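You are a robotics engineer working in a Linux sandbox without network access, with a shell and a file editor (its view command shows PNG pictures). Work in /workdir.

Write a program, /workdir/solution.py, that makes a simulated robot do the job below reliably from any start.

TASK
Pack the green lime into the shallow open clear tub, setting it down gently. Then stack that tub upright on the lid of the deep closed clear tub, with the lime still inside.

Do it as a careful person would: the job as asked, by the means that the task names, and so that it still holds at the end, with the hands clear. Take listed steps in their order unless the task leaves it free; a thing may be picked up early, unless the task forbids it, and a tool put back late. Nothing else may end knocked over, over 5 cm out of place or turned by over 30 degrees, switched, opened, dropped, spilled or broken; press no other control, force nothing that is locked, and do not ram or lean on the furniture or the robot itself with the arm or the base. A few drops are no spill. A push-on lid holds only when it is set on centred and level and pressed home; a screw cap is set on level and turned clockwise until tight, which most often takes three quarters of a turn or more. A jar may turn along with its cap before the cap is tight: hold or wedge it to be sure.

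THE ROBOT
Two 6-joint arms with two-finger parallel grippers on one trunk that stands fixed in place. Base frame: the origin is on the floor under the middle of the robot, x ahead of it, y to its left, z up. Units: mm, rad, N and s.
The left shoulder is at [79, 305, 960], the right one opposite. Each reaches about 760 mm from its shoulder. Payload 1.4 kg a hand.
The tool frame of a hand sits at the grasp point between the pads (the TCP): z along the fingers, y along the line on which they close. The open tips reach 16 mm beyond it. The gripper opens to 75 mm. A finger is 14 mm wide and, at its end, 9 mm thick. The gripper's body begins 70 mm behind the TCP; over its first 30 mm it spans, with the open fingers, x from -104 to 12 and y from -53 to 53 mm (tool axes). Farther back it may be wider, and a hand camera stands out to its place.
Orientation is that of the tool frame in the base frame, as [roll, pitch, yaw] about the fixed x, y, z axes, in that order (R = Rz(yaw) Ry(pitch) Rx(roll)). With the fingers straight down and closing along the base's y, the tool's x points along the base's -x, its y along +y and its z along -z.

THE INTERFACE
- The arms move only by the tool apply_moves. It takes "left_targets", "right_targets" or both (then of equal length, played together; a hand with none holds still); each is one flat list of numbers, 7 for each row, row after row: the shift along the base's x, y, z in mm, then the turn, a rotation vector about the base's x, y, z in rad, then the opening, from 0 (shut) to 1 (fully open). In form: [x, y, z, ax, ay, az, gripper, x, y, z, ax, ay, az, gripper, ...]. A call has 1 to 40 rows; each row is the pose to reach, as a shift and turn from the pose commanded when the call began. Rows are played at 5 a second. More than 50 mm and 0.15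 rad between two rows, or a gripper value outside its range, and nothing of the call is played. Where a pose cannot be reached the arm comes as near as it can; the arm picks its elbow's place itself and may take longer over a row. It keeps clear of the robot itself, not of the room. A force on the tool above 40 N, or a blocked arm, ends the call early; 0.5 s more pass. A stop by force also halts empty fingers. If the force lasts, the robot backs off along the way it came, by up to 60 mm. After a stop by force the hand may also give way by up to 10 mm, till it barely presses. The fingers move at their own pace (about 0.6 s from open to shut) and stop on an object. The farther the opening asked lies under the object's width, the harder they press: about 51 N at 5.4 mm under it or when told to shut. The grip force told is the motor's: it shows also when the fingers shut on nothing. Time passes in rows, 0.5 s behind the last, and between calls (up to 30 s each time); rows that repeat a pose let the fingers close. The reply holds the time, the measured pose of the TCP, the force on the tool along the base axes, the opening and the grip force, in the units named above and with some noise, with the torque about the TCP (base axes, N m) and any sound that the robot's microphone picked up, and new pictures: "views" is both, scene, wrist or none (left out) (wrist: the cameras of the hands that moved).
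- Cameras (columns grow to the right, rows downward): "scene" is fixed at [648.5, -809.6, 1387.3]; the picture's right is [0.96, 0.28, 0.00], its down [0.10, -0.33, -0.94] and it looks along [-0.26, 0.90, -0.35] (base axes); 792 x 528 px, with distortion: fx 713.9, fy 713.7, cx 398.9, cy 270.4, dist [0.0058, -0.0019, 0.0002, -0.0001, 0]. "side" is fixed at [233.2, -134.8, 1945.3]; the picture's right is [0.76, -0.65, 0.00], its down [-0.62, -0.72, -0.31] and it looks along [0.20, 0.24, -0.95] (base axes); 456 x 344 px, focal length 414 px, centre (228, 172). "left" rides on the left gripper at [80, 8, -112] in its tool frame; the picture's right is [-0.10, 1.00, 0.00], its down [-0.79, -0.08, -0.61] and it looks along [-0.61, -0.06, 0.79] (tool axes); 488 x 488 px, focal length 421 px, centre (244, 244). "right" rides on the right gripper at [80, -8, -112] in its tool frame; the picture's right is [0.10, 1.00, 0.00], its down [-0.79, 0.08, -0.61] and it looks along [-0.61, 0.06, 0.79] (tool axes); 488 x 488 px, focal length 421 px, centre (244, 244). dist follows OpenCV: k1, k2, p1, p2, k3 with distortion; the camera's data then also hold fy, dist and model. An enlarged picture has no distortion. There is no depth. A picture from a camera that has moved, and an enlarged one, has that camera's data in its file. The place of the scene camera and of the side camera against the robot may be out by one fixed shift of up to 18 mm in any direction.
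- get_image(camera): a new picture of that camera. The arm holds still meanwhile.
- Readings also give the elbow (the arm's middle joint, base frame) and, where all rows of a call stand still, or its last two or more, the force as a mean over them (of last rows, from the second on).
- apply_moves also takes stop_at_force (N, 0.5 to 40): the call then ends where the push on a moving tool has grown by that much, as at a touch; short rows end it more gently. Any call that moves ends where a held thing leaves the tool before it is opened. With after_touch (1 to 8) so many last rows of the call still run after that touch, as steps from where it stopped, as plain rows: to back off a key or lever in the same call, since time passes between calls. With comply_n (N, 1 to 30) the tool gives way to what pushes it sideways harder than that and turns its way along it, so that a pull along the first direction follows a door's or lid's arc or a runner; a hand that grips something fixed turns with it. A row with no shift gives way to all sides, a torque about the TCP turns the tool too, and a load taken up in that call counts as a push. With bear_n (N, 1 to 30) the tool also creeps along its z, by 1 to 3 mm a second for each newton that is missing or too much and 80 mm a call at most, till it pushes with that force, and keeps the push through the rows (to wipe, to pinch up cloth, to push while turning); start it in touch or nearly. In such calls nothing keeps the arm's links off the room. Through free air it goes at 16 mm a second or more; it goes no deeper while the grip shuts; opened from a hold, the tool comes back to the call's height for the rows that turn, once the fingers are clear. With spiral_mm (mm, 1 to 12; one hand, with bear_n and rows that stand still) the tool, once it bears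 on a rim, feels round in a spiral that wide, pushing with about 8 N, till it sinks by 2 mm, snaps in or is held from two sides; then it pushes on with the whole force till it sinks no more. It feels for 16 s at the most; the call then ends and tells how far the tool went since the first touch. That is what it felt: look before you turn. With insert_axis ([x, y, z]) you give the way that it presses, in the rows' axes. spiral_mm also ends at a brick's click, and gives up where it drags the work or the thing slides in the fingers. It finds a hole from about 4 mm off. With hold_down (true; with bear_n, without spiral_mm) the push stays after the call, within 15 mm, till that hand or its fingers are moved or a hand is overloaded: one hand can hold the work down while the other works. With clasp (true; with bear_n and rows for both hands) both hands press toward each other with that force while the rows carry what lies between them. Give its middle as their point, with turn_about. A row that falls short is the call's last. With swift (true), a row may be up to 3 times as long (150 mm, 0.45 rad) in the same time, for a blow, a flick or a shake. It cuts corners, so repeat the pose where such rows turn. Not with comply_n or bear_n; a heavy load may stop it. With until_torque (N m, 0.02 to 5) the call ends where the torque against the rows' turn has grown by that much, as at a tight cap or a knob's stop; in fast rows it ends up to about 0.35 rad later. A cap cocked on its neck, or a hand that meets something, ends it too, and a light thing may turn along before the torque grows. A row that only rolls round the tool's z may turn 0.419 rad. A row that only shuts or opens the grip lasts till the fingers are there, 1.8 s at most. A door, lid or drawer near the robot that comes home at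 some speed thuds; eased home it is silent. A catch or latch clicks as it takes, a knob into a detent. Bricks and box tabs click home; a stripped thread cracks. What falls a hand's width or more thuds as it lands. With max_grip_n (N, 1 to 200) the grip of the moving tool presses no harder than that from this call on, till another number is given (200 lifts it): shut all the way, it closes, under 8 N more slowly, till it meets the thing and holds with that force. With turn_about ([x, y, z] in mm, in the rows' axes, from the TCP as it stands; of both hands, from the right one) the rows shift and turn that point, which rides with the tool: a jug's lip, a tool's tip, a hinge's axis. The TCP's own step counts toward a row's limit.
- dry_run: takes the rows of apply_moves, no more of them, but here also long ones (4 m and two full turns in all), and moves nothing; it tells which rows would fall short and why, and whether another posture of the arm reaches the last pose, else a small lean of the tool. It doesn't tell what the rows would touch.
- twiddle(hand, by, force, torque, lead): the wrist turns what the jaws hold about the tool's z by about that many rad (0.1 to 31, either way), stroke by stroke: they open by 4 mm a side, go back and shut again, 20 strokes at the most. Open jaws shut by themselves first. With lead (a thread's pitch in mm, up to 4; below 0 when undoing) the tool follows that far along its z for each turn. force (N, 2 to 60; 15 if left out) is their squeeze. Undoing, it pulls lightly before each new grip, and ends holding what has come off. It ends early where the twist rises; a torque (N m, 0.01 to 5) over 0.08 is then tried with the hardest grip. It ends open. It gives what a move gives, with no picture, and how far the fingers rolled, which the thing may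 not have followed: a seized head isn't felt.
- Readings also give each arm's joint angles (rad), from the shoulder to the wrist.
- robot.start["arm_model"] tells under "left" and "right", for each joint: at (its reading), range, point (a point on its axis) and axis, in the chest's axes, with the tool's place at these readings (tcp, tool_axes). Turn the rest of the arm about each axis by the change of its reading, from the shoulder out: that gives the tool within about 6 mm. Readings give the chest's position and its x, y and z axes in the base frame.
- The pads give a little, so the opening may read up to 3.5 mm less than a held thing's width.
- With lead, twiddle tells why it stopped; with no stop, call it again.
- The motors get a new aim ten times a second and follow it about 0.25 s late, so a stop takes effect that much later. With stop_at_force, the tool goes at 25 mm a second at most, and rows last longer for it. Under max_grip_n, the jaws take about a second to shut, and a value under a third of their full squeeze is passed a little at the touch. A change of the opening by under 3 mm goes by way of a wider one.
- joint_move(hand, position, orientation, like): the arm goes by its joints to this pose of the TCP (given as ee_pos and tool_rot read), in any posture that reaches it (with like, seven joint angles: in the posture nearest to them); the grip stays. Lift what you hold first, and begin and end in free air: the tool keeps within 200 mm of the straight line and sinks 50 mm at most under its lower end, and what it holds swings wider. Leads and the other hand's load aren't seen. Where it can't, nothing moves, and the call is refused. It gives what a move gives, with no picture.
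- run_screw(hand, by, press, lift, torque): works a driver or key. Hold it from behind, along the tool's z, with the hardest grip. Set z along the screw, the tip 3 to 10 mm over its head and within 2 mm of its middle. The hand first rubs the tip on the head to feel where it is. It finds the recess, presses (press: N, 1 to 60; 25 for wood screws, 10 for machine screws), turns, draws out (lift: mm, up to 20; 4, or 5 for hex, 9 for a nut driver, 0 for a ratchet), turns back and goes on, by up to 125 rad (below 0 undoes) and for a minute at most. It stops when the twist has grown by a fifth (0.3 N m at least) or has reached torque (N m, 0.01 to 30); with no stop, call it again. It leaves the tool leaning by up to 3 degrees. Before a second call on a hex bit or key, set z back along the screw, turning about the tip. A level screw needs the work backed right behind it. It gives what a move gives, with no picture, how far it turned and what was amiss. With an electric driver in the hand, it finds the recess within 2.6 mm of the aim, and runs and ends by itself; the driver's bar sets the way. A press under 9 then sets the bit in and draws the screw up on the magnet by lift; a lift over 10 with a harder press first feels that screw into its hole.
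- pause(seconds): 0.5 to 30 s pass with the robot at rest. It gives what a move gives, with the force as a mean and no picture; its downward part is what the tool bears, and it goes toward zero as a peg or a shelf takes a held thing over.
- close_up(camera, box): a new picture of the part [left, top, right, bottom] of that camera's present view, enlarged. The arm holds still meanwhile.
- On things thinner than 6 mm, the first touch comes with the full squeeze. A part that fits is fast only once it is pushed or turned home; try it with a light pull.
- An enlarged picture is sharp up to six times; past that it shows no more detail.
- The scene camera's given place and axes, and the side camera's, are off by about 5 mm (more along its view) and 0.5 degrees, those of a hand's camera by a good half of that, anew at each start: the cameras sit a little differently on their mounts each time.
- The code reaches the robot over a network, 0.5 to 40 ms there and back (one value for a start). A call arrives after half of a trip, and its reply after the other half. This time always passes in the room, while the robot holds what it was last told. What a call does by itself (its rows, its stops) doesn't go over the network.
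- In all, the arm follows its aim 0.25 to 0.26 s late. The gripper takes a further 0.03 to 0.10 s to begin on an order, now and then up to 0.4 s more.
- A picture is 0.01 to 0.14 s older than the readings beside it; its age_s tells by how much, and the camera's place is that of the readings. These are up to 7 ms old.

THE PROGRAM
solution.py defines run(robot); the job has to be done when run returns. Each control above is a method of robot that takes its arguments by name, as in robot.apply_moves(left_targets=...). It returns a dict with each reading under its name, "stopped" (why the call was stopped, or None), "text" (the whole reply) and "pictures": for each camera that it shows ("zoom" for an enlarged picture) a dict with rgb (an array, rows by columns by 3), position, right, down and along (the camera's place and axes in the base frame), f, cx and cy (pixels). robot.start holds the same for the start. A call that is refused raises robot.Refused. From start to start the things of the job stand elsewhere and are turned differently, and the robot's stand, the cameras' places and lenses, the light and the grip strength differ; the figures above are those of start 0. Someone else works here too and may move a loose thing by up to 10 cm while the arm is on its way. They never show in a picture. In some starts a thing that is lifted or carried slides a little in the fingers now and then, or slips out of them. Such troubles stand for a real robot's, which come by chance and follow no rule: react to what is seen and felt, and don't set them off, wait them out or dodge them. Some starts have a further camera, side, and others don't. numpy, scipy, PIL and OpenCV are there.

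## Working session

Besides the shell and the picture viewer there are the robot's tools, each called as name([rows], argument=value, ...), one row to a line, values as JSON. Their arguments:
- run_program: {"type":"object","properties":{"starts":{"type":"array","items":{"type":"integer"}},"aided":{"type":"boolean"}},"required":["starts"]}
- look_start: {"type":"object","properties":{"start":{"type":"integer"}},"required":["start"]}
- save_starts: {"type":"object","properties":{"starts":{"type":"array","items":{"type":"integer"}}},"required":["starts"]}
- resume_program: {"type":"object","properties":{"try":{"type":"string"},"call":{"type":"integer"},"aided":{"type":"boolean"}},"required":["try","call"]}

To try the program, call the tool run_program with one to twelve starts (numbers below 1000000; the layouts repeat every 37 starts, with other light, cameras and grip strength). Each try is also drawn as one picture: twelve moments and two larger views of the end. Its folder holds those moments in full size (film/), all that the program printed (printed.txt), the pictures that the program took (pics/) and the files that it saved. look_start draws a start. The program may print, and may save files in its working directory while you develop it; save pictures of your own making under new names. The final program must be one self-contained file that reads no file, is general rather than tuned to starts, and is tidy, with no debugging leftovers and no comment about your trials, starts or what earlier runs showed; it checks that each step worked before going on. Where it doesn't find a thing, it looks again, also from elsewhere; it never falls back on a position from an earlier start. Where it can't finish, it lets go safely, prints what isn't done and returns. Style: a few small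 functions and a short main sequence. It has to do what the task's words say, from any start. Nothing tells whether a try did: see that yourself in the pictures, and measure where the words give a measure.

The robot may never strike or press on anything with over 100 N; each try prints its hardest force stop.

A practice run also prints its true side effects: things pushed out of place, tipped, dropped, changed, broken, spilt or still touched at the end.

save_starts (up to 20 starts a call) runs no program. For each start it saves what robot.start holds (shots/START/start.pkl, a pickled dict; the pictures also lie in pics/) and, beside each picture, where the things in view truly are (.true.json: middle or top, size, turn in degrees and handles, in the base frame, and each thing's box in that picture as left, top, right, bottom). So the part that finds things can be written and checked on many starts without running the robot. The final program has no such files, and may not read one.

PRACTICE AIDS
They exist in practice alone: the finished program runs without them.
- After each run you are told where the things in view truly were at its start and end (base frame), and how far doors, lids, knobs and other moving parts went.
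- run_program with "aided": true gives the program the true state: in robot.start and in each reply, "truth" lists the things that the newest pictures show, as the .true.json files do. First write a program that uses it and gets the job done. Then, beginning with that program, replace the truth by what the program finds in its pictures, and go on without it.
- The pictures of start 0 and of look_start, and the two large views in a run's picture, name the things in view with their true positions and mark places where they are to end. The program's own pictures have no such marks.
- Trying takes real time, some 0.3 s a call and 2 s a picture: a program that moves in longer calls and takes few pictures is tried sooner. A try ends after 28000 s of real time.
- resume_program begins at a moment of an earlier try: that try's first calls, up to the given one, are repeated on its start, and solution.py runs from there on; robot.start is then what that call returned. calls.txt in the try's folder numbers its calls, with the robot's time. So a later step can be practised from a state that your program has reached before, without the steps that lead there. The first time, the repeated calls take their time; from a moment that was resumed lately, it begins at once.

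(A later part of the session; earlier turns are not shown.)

run_program(starts=[1013,1014,1015,1016,1017,1018,1019,1020,1021,1022,1023,1024], aided=false)

```text
start 1013: the program ran to its end; ended at 238 s after 71 calls; force stops 0; side effects: none; picture: runs/034_start1013/film.png
truly, at the start (base frame, mm): lime middle [605.0, -237.0, 923.0], turned 23.0 degrees; leaf tub middle [524.0, -86.0, 932.0], turned 176.0 degrees; tub lid middle [540.0, 280.0, 1006.0], turned -90.0 degrees; clear tub middle [540.0, 280.0, 950.0], turned -90.0 degrees; chicory leaf middle [503.0, 620.0, 907.0], turned -88.0 degrees; cloth drawer middle [577.0, 38.0, 731.0], slid to 0.0 (shut 0.0, open 380.0); baking drawer middle [577.0, 572.0, 731.0], slid to 0.0 (shut 0.0, open 380.0); hard cheese middle [716.0, -202.0, 918.0], turned -75.0 degrees; chicory leaf middle [583.0, 620.0, 906.0], turned -88.0 degrees; sponge middle [715.0, -470.0, 916.0]
truly, at the end (base frame, mm): lime middle [549.0, 275.0, 1042.0], turned 41.0 degrees; leaf tub middle [541.0, 273.0, 1047.0], turned 179.0 degrees; tub lid middle [540.0, 280.0, 1006.0], turned -90.0 degrees; clear tub middle [540.0, 280.0, 950.0], turned -90.0 degrees; chicory leaf middle [503.0, 620.0, 907.0], turned -88.0 degrees
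truly, parts that move: cloth drawer slides from 0 (shut) to 380 (open) mm: 0 at the start, 0 to 0 on the way, 0 at the end; baking drawer slides from 0 (shut) to 380 (open) mm: 0 at the start, 0 to 0 on the way, 0 at the end; dial turns from 0 (shut) to 355 (open) degrees: 0 at the start, 0 to 0 on the way, 0 at the end
Done: the lime lies in the shallow tub, and that stands on the lid of the deep one.

start 1014: the program ran to its end; ended at 237 s after 73 calls; force stops 0; side effects: none; picture: runs/034_start1014/film.png
truly, at the start (base frame, mm): lime middle [489.0, -294.0, 923.0], turned 167.0 degrees; leaf tub middle [553.0, -111.0, 932.0], turned -97.0 degrees; tub lid middle [590.0, 280.0, 1006.0], turned -90.0 degrees; clear tub middle [590.0, 280.0, 950.0], turned -90.0 degrees; chicory leaf middle [553.0, 620.0, 907.0], turned -88.0 degrees; cloth drawer middle [627.0, 38.0, 731.0], slid to 0.0 (shut 0.0, open 380.0); baking drawer middle [627.0, 572.0, 731.0], slid to 0.0 (shut 0.0, open 380.0); chicory leaf middle [633.0, 620.0, 906.0], turned -88.0 degrees
truly, at the end (base frame, mm): lime middle [597.0, 274.0, 1042.0], turned -162.0 degrees; leaf tub middle [590.0, 275.0, 1047.0], turned -89.0 degrees; tub lid middle [590.0, 280.0, 1006.0], turned -90.0 degrees; clear tub middle [590.0, 280.0, 950.0], turned -90.0 degrees; chicory leaf middle [553.0, 620.0, 907.0], turned -88.0 degrees
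truly, parts that move: cloth drawer slides from 0 (shut) to 380 (open) mm: 0 at the start, 0 to 0 on the way, 0 at the end; baking drawer slides from 0 (shut) to 380 (open) mm: 0 at the start, 0 to 0 on the way, 0 at the end; dial turns from 0 (shut) to 355 (open) degrees: 0 at the start, 0 to 0 on the way, 0 at the end
Done: the lime lies in the shallow tub, and that stands on the lid of the deep one.

start 1015: the program ran to its end; ended at 336 s after 99 calls; force stops 0; side effects: none; picture: runs/034_start1015/film.png
truly, at the start (base frame, mm): lime middle [621.0, -318.0, 923.0], turned -130.0 degrees; leaf tub middle [472.0, -158.0, 932.0], turned 104.0 degrees; tub lid middle [540.0, 230.0, 1006.0], turned -90.0 degrees; clear tub middle [540.0, 230.0, 950.0], turned -90.0 degrees; baking drawer middle [577.0, 522.0, 731.0], slid to 0.0 (shut 0.0, open 380.0); hard cheese middle [716.0, -252.0, 918.0], turned -75.0 degrees; cloth drawer middle [577.0, -12.0, 731.0], slid to 0.0 (shut 0.0, open 380.0)
truly, at the end (base frame, mm): lime middle [534.0, 200.0, 1042.0], turned -116.0 degrees; leaf tub middle [546.0, 240.0, 1047.0], turned 90.0 degrees; tub lid middle [540.0, 230.0, 1006.0], turned -90.0 degrees; clear tub middle [540.0, 230.0, 950.0], turned -90.0 degrees; chicory leaf middle [503.0, 570.0, 907.0], turned -88.0 degrees; chicory leaf middle [583.0, 570.0, 906.0], turned -88.0 degrees
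truly, parts that move: baking drawer slides from 0 (shut) to 380 (open) mm: 0 at the start, 0 to 0 on the way, 0 at the end; cloth drawer slides from 0 (shut) to 380 (open) mm: 0 at the start, 0 to 0 on the way, 0 at the end; dial turns from 0 (shut) to 355 (open) degrees: 0 at the start, 0 to 0 on the way, 0 at the end
Trouble: the tub slid in the fingers.
Done: the lime lies in the shallow tub, and that stands on the lid of the deep one.

start 1016: the program ran to its end; ended at 238 s after 74 calls; force stops 0; side effects: none; picture: runs/034_start1016/film.png
truly, at the start (base frame, mm): lime middle [418.0, -325.0, 923.0], turned 83.0 degrees; leaf tub middle [476.0, -90.0, 932.0], turned -132.0 degrees; tub lid middle [490.0, 230.0, 1006.0], turned -90.0 degrees; clear tub middle [490.0, 230.0, 950.0], turned -90.0 degrees; baking drawer middle [527.0, 522.0, 731.0], slid to 0.0 (shut 0.0, open 380.0); hard cheese middle [666.0, -252.0, 918.0], turned -75.0 degrees; sponge middle [665.0, -520.0, 916.0]; tin drawer middle [527.0, 522.0, 559.0], slid to 0.0 (shut 0.0, open 380.0)
truly, at the end (base frame, mm): lime middle [495.0, 244.0, 1042.0], turned 158.0 degrees; leaf tub middle [487.0, 224.0, 1047.0], turned -90.0 degrees; tub lid middle [490.0, 230.0, 1006.0], turned -90.0 degrees; clear tub middle [490.0, 230.0, 950.0], turned -90.0 degrees; chicory leaf middle [453.0, 570.0, 907.0], turned -88.0 degrees; chicory leaf middle [533.0, 570.0, 906.0], turned -88.0 degrees; hard cheese middle [666.0, -252.0, 918.0], turned -75.0 degrees
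truly, parts that move: baking drawer slides from 0 (shut) to 380 (open) mm: 0 at the start, 0 to 0 on the way, 0 at the end; tin drawer slides from 0 (shut) to 380 (open) mm: 0 at the start, 0 to 0 on the way, 0 at the end; dial turns from 0 (shut) to 355 (open) degrees: 0 at the start, 0 to 0 on the way, 0 at the end; cloth drawer slides from 0 (shut) to 380 (open) mm: 0 at the start, 0 to 0 on the way, 0 at the end
Done: the lime lies in the shallow tub, and that stands on the lid of the deep one.

start 1017: the program ran to its end; ended at 232 s after 69 calls; force stops 0; side effects: none; picture: runs/034_start1017/film.png
truly, at the start (base frame, mm): lime middle [633.0, -391.0, 923.0], turned 115.0 degrees; leaf tub middle [569.0, -38.0, 932.0], turned 85.0 degrees; tub lid middle [540.0, 230.0, 1006.0], turned -90.0 degrees; clear tub middle [540.0, 230.0, 950.0], turned -90.0 degrees; chicory leaf middle [503.0, 570.0, 907.0], turned -88.0 degrees; baking drawer middle [577.0, 522.0, 731.0], slid to 0.0 (shut 0.0, open 380.0); chicory leaf middle [583.0, 570.0, 906.0], turned -88.0 degrees; hard cheese middle [716.0, -252.0, 918.0], turned -75.0 degrees; cloth drawer middle [577.0, -12.0, 731.0], slid to 0.0 (shut 0.0, open 380.0)
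truly, at the end (base frame, mm): lime middle [546.0, 228.0, 1042.0], turned 155.0 degrees; leaf tub middle [542.0, 225.0, 1047.0], turned 89.0 degrees; tub lid middle [540.0, 230.0, 1006.0], turned -90.0 degrees; clear tub middle [540.0, 230.0, 950.0], turned -90.0 degrees; chicory leaf middle [503.0, 570.0, 907.0], turned -88.0 degrees; chicory leaf middle [583.0, 570.0, 906.0], turned -88.0 degrees
truly, parts that move: baking drawer slides from 0 (shut) to 380 (open) mm: 0 at the start, 0 to 0 on the way, 0 at the end; cloth drawer slides from 0 (shut) to 380 (open) mm: 0 at the start, 0 to 0 on the way, 0 at the end; dial turns from 0 (shut) to 355 (open) degrees: 0 at the start, 0 to 0 on the way, 0 at the end
Done: the lime lies in the shallow tub, and that stands on the lid of the deep one.

start 1018: the program ran to its end; ended at 327 s after 96 calls; force stops 0; side effects: none; picture: runs/034_start1018/film.png
truly, at the start (base frame, mm): lime middle [521.0, -448.0, 923.0], turned -69.0 degrees; leaf tub middle [530.0, -90.0, 932.0], turned -51.0 degrees; tub lid middle [540.0, 230.0, 1006.0], turned -90.0 degrees; clear tub middle [540.0, 230.0, 950.0], turned -90.0 degrees; chicory leaf middle [503.0, 570.0, 907.0], turned -88.0 degrees; baking drawer middle [577.0, 522.0, 731.0], slid to 0.0 (shut 0.0, open 380.0); chicory leaf middle [583.0, 570.0, 906.0], turned -88.0 degrees; sponge middle [715.0, -520.0, 916.0]; cloth drawer middle [577.0, -12.0, 731.0], slid to 0.0 (shut 0.0, open 380.0); low dariole mould middle [674.0, -768.0, 922.0], turned -90.0 degrees
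truly, at the end (base frame, mm): lime middle [539.0, 210.0, 1042.0], turned -49.0 degrees; leaf tub middle [545.0, 232.0, 1047.0], turned -90.0 degrees; tub lid middle [540.0, 230.0, 1006.0], turned -90.0 degrees; clear tub middle [540.0, 230.0, 950.0], turned -90.0 degrees; chicory leaf middle [503.0, 570.0, 907.0], turned -88.0 degrees; chicory leaf middle [583.0, 570.0, 906.0], turned -88.0 degrees
truly, parts that move: baking drawer slides from 0 (shut) to 380 (open) mm: 0 at the start, 0 to 0 on the way, 0 at the end; cloth drawer slides from 0 (shut) to 380 (open) mm: 0 at the start, 0 to 0 on the way, 0 at the end; dial turns from 0 (shut) to 355 (open) degrees: 0 at the start, 0 to 0 on the way, 0 at the end
Trouble: the tub slid in the fingers.
Done: the lime lies in the shallow tub, and that stands on the lid of the deep one.

start 1019: the program ran to its end; ended at 227 s after 68 calls; force stops 0; side effects: none; picture: runs/034_start1019/film.png
truly, at the start (base frame, mm): lime middle [551.0, -302.0, 923.0], turned 96.0 degrees; leaf tub middle [510.0, -1.0, 932.0], turned -60.0 degrees; tub lid middle [540.0, 230.0, 1006.0], turned -90.0 degrees; clear tub middle [540.0, 230.0, 950.0], turned -90.0 degrees; chicory leaf middle [503.0, 570.0, 907.0], turned -88.0 degrees; baking drawer middle [577.0, 522.0, 731.0], slid to 0.0 (shut 0.0, open 380.0); chicory leaf middle [583.0, 570.0, 906.0], turned -88.0 degrees; hard cheese middle [716.0, -252.0, 918.0], turned -75.0 degrees; cloth drawer middle [577.0, -12.0, 731.0], slid to 0.0 (shut 0.0, open 380.0)
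truly, at the end (base frame, mm): lime middle [547.0, 221.0, 1042.0], turned 100.0 degrees; leaf tub middle [540.0, 223.0, 1047.0], turned -91.0 degrees; tub lid middle [542.0, 232.0, 1006.0], turned -90.0 degrees; clear tub middle [540.0, 230.0, 950.0], turned -90.0 degrees; chicory leaf middle [503.0, 570.0, 907.0], turned -88.0 degrees; chicory leaf middle [583.0, 570.0, 906.0], turned -88.0 degrees
truly, parts that move: baking drawer slides from 0 (shut) to 380 (open) mm: 0 at the start, 0 to 0 on the way, 0 at the end; cloth drawer slides from 0 (shut) to 380 (open) mm: 0 at the start, 0 to 0 on the way, 0 at the end; dial turns from 0 (shut) to 355 (open) degrees: 0 at the start, 0 to 0 on the way, 0 at the end
Done: the lime lies in the shallow tub, and that stands on the lid of the deep one.

start 1020: the program ran to its end; ended at 353 s after 101 calls; force stops 0; side effects: none; picture: runs/034_start1020/film.png
truly, at the start (base frame, mm): lime middle [517.0, -449.0, 923.0], turned 65.0 degrees; leaf tub middle [602.0, 27.0, 932.0], turned 101.0 degrees; tub lid middle [590.0, 230.0, 1006.0], turned -90.0 degrees; clear tub middle [590.0, 230.0, 950.0], turned -90.0 degrees; chicory leaf middle [553.0, 570.0, 907.0], turned -88.0 degrees; baking drawer middle [627.0, 522.0, 731.0], slid to 0.0 (shut 0.0, open 380.0); chicory leaf middle [633.0, 570.0, 906.0], turned -88.0 degrees; sponge middle [765.0, -520.0, 916.0]
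truly, at the end (base frame, mm): lime middle [600.0, 226.0, 1042.0], turned 108.0 degrees; leaf tub middle [589.0, 224.0, 1048.0], turned 90.0 degrees; tub lid middle [590.0, 230.0, 1006.0], turned -90.0 degrees; clear tub middle [590.0, 230.0, 950.0], turned -90.0 degrees; chicory leaf middle [553.0, 570.0, 907.0], turned -88.0 degrees
truly, parts that move: baking drawer slides from 0 (shut) to 380 (open) mm: 0 at the start, 0 to 0 on the way, 0 at the end; dial turns from 0 (shut) to 355 (open) degrees: 0 at the start, 0 to 0 on the way, 0 at the end; cloth drawer slides from 0 (shut) to 380 (open) mm: 0 at the start, 0 to 0 on the way, 0 at the end
Done: the lime lies in the shallow tub, and that stands on the lid of the deep one.

start 1021: the program ran to its end; ended at 443 s after 124 calls; force stops 0; side effects: none; picture: runs/034_start1021/film.png
truly, at the start (base frame, mm): lime middle [489.0, -253.0, 923.0], turned 150.0 degrees; leaf tub middle [500.0, 85.0, 932.0], turned 156.0 degrees; tub lid middle [540.0, 330.0, 1006.0], turned -90.0 degrees; clear tub middle [540.0, 330.0, 950.0], turned -90.0 degrees; cloth drawer middle [577.0, 88.0, 731.0], slid to 0.0 (shut 0.0, open 380.0); sponge middle [715.0, -420.0, 916.0]; chicory leaf middle [503.0, 670.0, 907.0], turned -88.0 degrees; hard cheese middle [716.0, -152.0, 918.0], turned -75.0 degrees; baking drawer middle [577.0, 622.0, 731.0], slid to 0.0 (shut 0.0, open 380.0)
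truly, at the end (base frame, mm): lime middle [545.0, 326.0, 1042.0], turned 176.0 degrees; leaf tub middle [537.0, 324.0, 1047.0], turned 179.0 degrees; tub lid middle [540.0, 330.0, 1006.0], turned -90.0 degrees; clear tub middle [540.0, 330.0, 950.0], turned -90.0 degrees
truly, parts that move: cloth drawer slides from 0 (shut) to 380 (open) mm: 0 at the start, 0 to 0 on the way, 0 at the end; baking drawer slides from 0 (shut) to 380 (open) mm: 0 at the start, 0 to 0 on the way, 0 at the end; dial turns from 0 (shut) to 355 (open) degrees: 0 at the start, 0 to 0 on the way, 0 at the end
Trouble: stopped in row 15 (left hand): the held thing left the tool; the commanded pose is now the measured one.
Done: the lime lies in the shallow tub, and that stands on the lid of the deep one.

start 1022: the program ran to its end; ended at 237 s after 70 calls; force stops 0; side effects: none; picture: runs/034_start1022/film.png
truly, at the start (base frame, mm): lime middle [651.0, -364.0, 923.0], turned -10.0 degrees; leaf tub middle [484.0, -22.0, 932.0], turned -107.0 degrees; tub lid middle [540.0, 280.0, 1006.0], turned -90.0 degrees; clear tub middle [540.0, 280.0, 950.0], turned -90.0 degrees; chicory leaf middle [503.0, 620.0, 907.0], turned -88.0 degrees; cloth drawer middle [577.0, 38.0, 731.0], slid to 0.0 (shut 0.0, open 380.0); baking drawer middle [577.0, 572.0, 731.0], slid to 0.0 (shut 0.0, open 380.0); hard cheese middle [716.0, -202.0, 918.0], turned -75.0 degrees; chicory leaf middle [583.0, 620.0, 906.0], turned -88.0 degrees; sponge middle [715.0, -470.0, 916.0]
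truly, at the end (base frame, mm): lime middle [531.0, 246.0, 1043.0], turned 60.0 degrees; leaf tub middle [542.0, 290.0, 1048.0], turned -90.0 degrees; tub lid middle [540.0, 280.0, 1006.0], turned -90.0 degrees; clear tub middle [540.0, 280.0, 950.0], turned -90.0 degrees; chicory leaf middle [503.0, 620.0, 907.0], turned -88.0 degrees
truly, parts that move: cloth drawer slides from 0 (shut) to 380 (open) mm: 0 at the start, 0 to 0 on the way, 0 at the end; baking drawer slides from 0 (shut) to 380 (open) mm: 0 at the start, 0 to 0 on the way, 0 at the end; dial turns from 0 (shut) to 355 (open) degrees: 0 at the start, 0 to 0 on the way, 0 at the end
Done: the lime lies in the shallow tub, and that stands on the lid of the deep one.

start 1023: the program ran to its end; ended at 251 s after 78 calls; force stops 0; side effects: none; picture: runs/034_start1023/film.png
truly, at the start (base frame, mm): lime middle [508.0, -292.0, 923.0], turned -100.0 degrees; leaf tub middle [550.0, -33.0, 932.0], turned 94.0 degrees; tub lid middle [490.0, 280.0, 1006.0], turned -90.0 degrees; clear tub middle [490.0, 280.0, 950.0], turned -90.0 degrees; chicory leaf middle [453.0, 620.0, 907.0], turned -88.0 degrees; baking drawer middle [527.0, 572.0, 731.0], slid to 0.0 (shut 0.0, open 380.0); chicory leaf middle [533.0, 620.0, 906.0], turned -88.0 degrees; sponge middle [665.0, -470.0, 916.0]; hard cheese middle [666.0, -202.0, 918.0], turned -75.0 degrees; cloth drawer middle [527.0, 38.0, 731.0], slid to 0.0 (shut 0.0, open 380.0); chicory leaf middle [493.0, 761.0, 906.0], turned -88.0 degrees; tin drawer middle [527.0, 572.0, 559.0], slid to 0.0 (shut 0.0, open 380.0)
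truly, at the end (base frame, mm): lime middle [498.0, 274.0, 1042.0], turned -78.0 degrees; leaf tub middle [490.0, 276.0, 1048.0], turned 91.0 degrees; tub lid middle [490.0, 280.0, 1006.0], turned -90.0 degrees; clear tub middle [490.0, 280.0, 950.0], turned -90.0 degrees; chicory leaf middle [453.0, 620.0, 907.0], turned -88.0 degrees; chicory leaf middle [533.0, 620.0, 906.0], turned -88.0 degrees; hard cheese middle [666.0, -202.0, 918.0], turned -75.0 degrees; sponge middle [665.0, -470.0, 916.0]
truly, parts that move: baking drawer slides from 0 (shut) to 380 (open) mm: 0 at the start, 0 to 0 on the way, 0 at the end; cloth drawer slides from 0 (shut) to 380 (open) mm: 0 at the start, 0 to 0 on the way, 0 at the end; tin drawer slides from 0 (shut) to 380 (open) mm: 0 at the start, 0 to 0 on the way, 0 at the end; dial turns from 0 (shut) to 355 (open) degrees: 0 at the start, 0 to 0 on the way, 0 at the end
Done: the lime lies in the shallow tub, and that stands on the lid of the deep one.

start 1024: the program ran to its end; ended at 529 s after 149 calls; force stops 0; side effects: none; picture: runs/034_start1024/film.png
truly, at the start (base frame, mm): lime middle [464.0, -364.0, 923.0], turned -117.0 degrees; leaf tub middle [507.0, -16.0, 932.0], turned 126.0 degrees; tub lid middle [540.0, 280.0, 1006.0], turned -90.0 degrees; clear tub middle [540.0, 280.0, 950.0], turned -90.0 degrees; chicory leaf middle [503.0, 620.0, 907.0], turned -88.0 degrees; low dariole mould middle [674.0, -718.0, 922.0], turned -90.0 degrees; sponge middle [715.0, -470.0, 916.0]; cloth drawer middle [577.0, 38.0, 731.0], slid to 0.0 (shut 0.0, open 380.0); baking drawer middle [577.0, 572.0, 731.0], slid to 0.0 (shut 0.0, open 380.0); steel kitchen scale middle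 [533.0, -911.0, 910.0], turned -70.0 degrees; chicory leaf middle [583.0, 620.0, 906.0], turned -88.0 degrees
truly, at the end (base frame, mm): lime middle [539.0, 247.0, 1042.0], turned -115.0 degrees; leaf tub middle [544.0, 289.0, 1047.0], turned 90.0 degrees; tub lid middle [540.0, 280.0, 1006.0], turned -90.0 degrees; clear tub middle [540.0, 280.0, 950.0], turned -90.0 degrees; chicory leaf middle [503.0, 620.0, 907.0], turned -88.0 degrees
truly, parts that move: cloth drawer slides from 0 (shut) to 380 (open) mm: 0 at the start, 0 to 0 on the way, 0 at the end; baking drawer slides from 0 (shut) to 380 (open) mm: 0 at the start, 0 to 0 on the way, 0 at the end; dial turns from 0 (shut) to 355 (open) degrees: 0 at the start, 0 to 0 on the way, 0 at the end
Trouble: the tub slid in the fingers.
Trouble: the tub slid in the fingers.
Trouble: the tub slid in the fingers.
Done: the lime lies in the shallow tub, and that stands on the lid of the deep one.
```

View /workdir/runs/034_start1021/film.png

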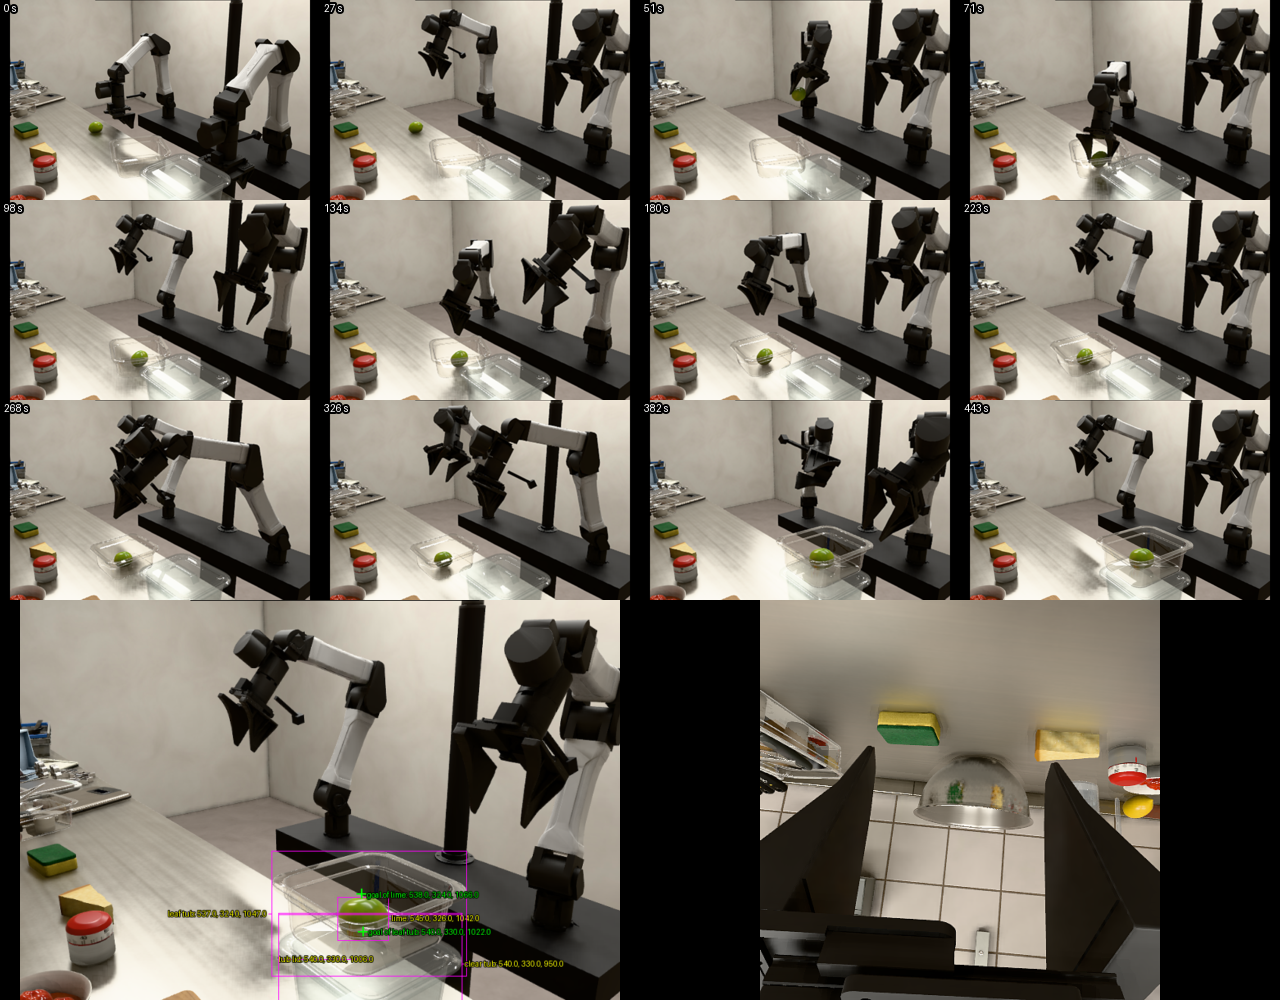

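View /workdir/runs/034_start1024/film.png

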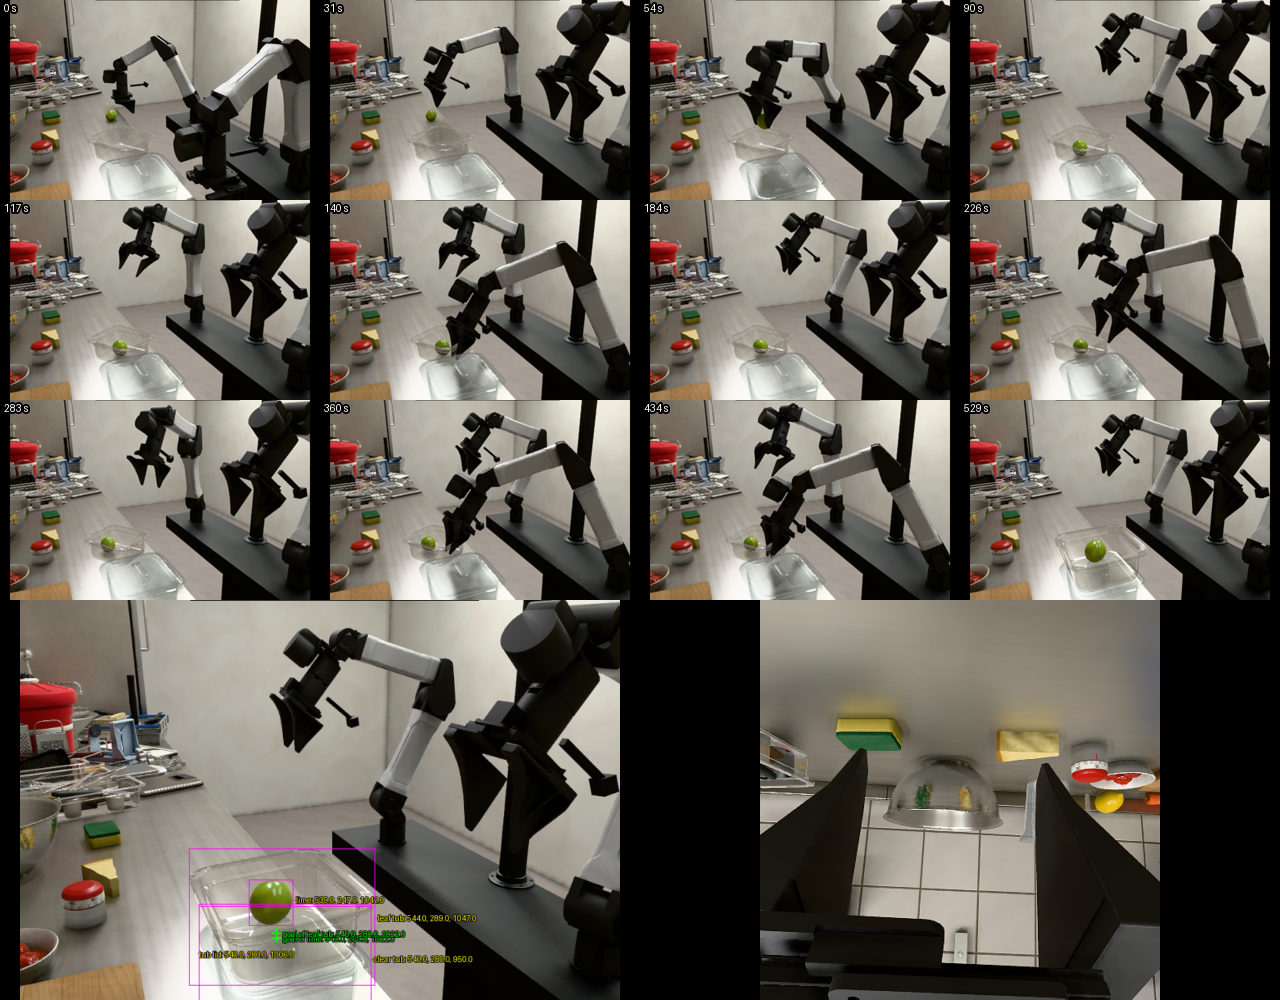

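View /workdir/runs/034_start1019/film.png

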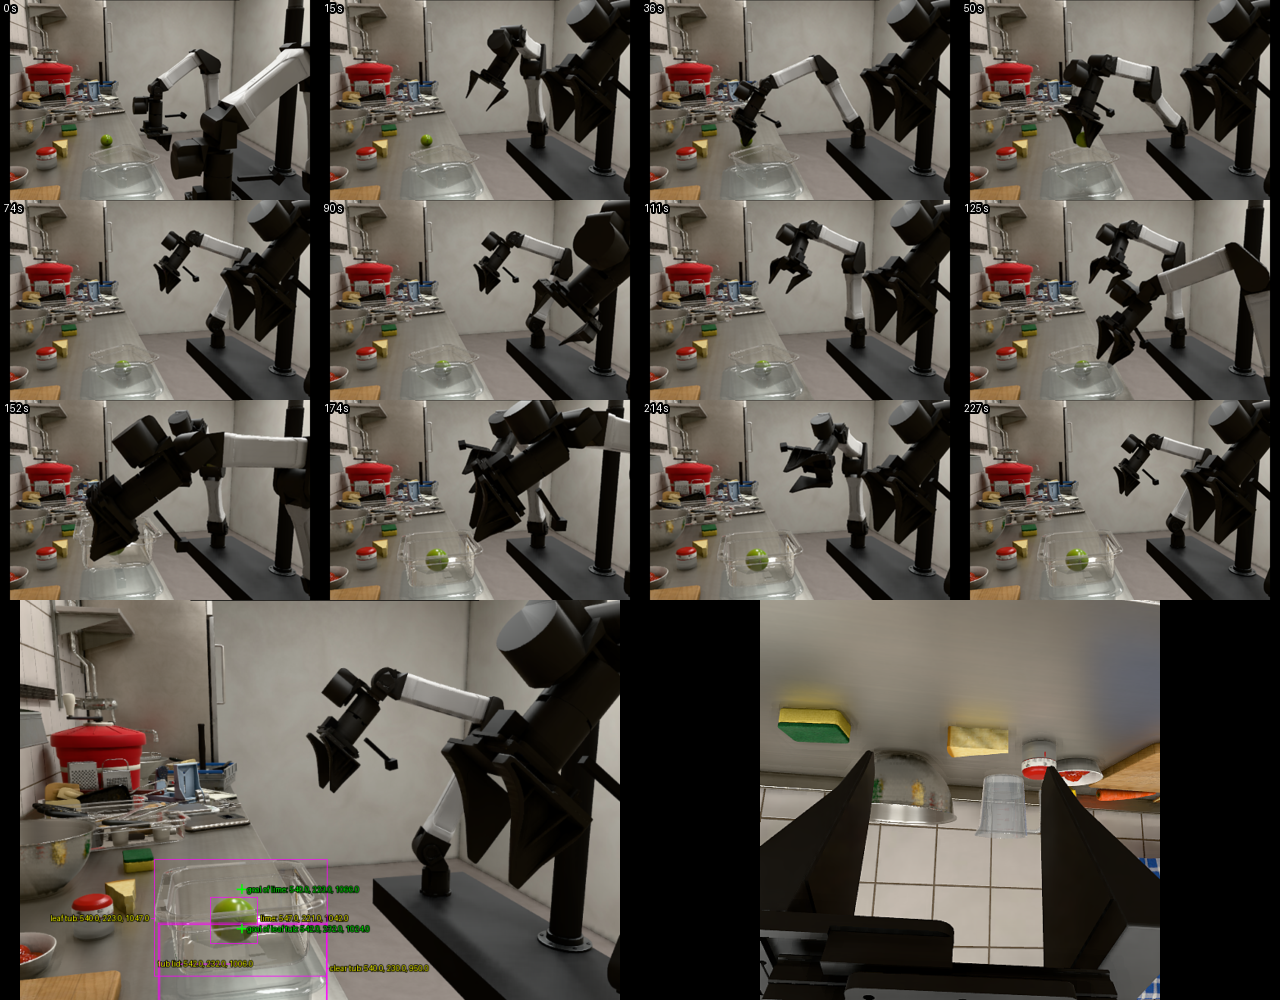

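```bash
cd /workdir; ls runs/034_start1021 runs/034_start1021/pics; cut -c1-220 runs/034_start1021/calls.txt | sed -n 25,80p; grep -il "thud" -r runs/033_* runs/034_* --include=*.txt; for d in runs/033_* runs/034_*; do echo "$d: $(grep -c Trouble $d/printed.txt)"; done
```

```text
runs/034_start1021:
calls.txt
film
film.png
pics
printed.txt
solution.py

runs/034_start1021/pics:
000_left.json
000_left.png
000_right.json
000_right.png
000_scene.json
000_scene.png
000_side.json
000_side.png
006_right.json
006_right.png
008_right.json
008_right.png
011_right.json
011_right.png
013_right.json
013_right.png
016_right.json
016_right.png
023_right.json
023_right.png
026_right.json
026_right.png
037_left.json
037_left.png
040_left.json
040_left.png
043_left.json
043_left.png
047_left.json
047_left.png
050_right.json
050_right.png
054_zoom.json
054_zoom.png
060_zoom.json
060_zoom.png
062_zoom.json
062_zoom.png
077_right.json
077_right.png
081_left.json
081_left.png
083_left.json
083_left.png
087_right.json
087_right.png
090_left.json
090_left.png
092_zoom.json
092_zoom.png
098_zoom.json
098_zoom.png
107_right.json
107_right.png
110_left.json
110_left.png
113_left.json
113_left.png
116_right.json
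116_right.png
119_left.json
119_left.png
121_zoom.json
121_zoom.png
127_zoom.json
127_zoom.png
129_zoom.json
129_zoom.png
132_right.json
132_right.png
133_zoom.json
133_zoom.png
136_zoom.json
136_zoom.png
138_zoom.json
138_zoom.png
140_zoom.json
140_zoom.png
149_left.json
149_left.png
154_right.json
154_right.png
155_zoom.json
155_zoom.png
25 82.6 s apply_moves
26 86.3 s apply_moves
27 86.3 s get_image
28 93.0 s apply_moves
29 93.0 s get_image
30 98.4 s apply_moves
31 98.4 s get_image
32 115.0 s apply_moves
33 116.7 s apply_moves
34 116.7 s get_image
35 124.5 s apply_moves
36 124.5 s get_image
37 134.0 s apply_moves
38 135.1 s apply_moves
39 135.1 s close_up
40 139.3 s apply_moves
41 141.0 s apply_moves
42 144.1 s apply_moves
43 147.2 s apply_moves
44 147.2 s close_up
45 150.5 s apply_moves
46 150.5 s close_up
47 157.4 s apply_moves
48 161.2 s apply_moves
49 164.1 s apply_moves
50 167.2 s apply_moves
51 170.3 s apply_moves
52 173.4 s apply_moves
53 175.6 s apply_moves
54 180.3 s apply_moves
55 186.4 s apply_moves
56 193.2 s apply_moves
57 193.2 s get_image
58 201.0 s apply_moves
59 207.1 s apply_moves
60 207.2 s get_image
61 216.8 s apply_moves
62 216.8 s get_image
63 223.3 s apply_moves
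64 231.9 s apply_moves
65 231.9 s get_image
66 237.4 s apply_moves
67 237.4 s get_image
68 243.4 s apply_moves
69 243.4 s close_up
70 247.5 s apply_moves
71 249.4 s apply_moves
72 252.3 s apply_moves
73 255.4 s apply_moves
74 255.5 s close_up
75 259.4 s apply_moves
76 267.9 s apply_moves
77 270.4 s apply_moves
78 275.4 s apply_moves
79 279.9 s apply_moves
80 286.6 s apply_moves
runs/033_start1001: 0
runs/033_start1002: 0
runs/033_start1003: 0
runs/033_start1004: 1
runs/033_start1005: 0
runs/033_start1006: 0
runs/033_start1007: 0
runs/033_start1008: 0
runs/033_start1009: 0
runs/033_start1010: 0
runs/033_start1011: 0
runs/033_start1012: 0
runs/034_start1013: 0
runs/034_start1014: 0
runs/034_start1015: 1
runs/034_start1016: 0
runs/034_start1017: 0
runs/034_start1018: 1
runs/034_start1019: 0
runs/034_start1020: 0
runs/034_start1021: 1
runs/034_start1022: 0
runs/034_start1023: 0
runs/034_start1024: 3
```

```bash
cd /workdir; cat > /tmp/zs.py <<'E'
import sys,glob,cv2,numpy as np,os
ims=[]
for d in sys.argv[2:]:
    row=[]
    for f in sorted(glob.glob(f'runs/{d}/pics/*_zoom.png'))[:10]:
        im=cv2.resize(cv2.imread(f),(380,380),interpolation=cv2.INTER_AREA)
        cv2.putText(im,d[-4:]+' '+os.path.basename(f)[:3],(5,20),0,0.6,(0,0,255),2)
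        row.append(im)
    row+= [np.zeros_like(row[0])]*(10-len(row))
    ims+= [np.hstack(row[:5]),np.hstack(row[5:])]
cv2.imwrite(sys.argv[1],np.vstack(ims))
E
python3 /tmp/zs.py /tmp/z1024.png 034_start1024; python3 /tmp/zs.py /tmp/z1021.png 034_start1021;python3 /tmp/zs.py /tmp/z1015.png 034_start1015 034_start1018; ls runs/034_start1024/pics | grep zoom.png; ls runs/034_start1021/film
```

```text
054_zoom.png
060_zoom.png
088_zoom.png
094_zoom.png
096_zoom.png
123_zoom.png
129_zoom.png
153_zoom.png
159_zoom.png
161_zoom.png
165_zoom.png
168_zoom.png
170_zoom.png
172_zoom.png
186_zoom.png
00_0s.png
01_27s.png
02_51s.png
03_71s.png
04_98s.png
05_134s.png
06_180s.png
07_223s.png
08_268s.png
09_326s.png
10_382s.png
11_443s.png
```

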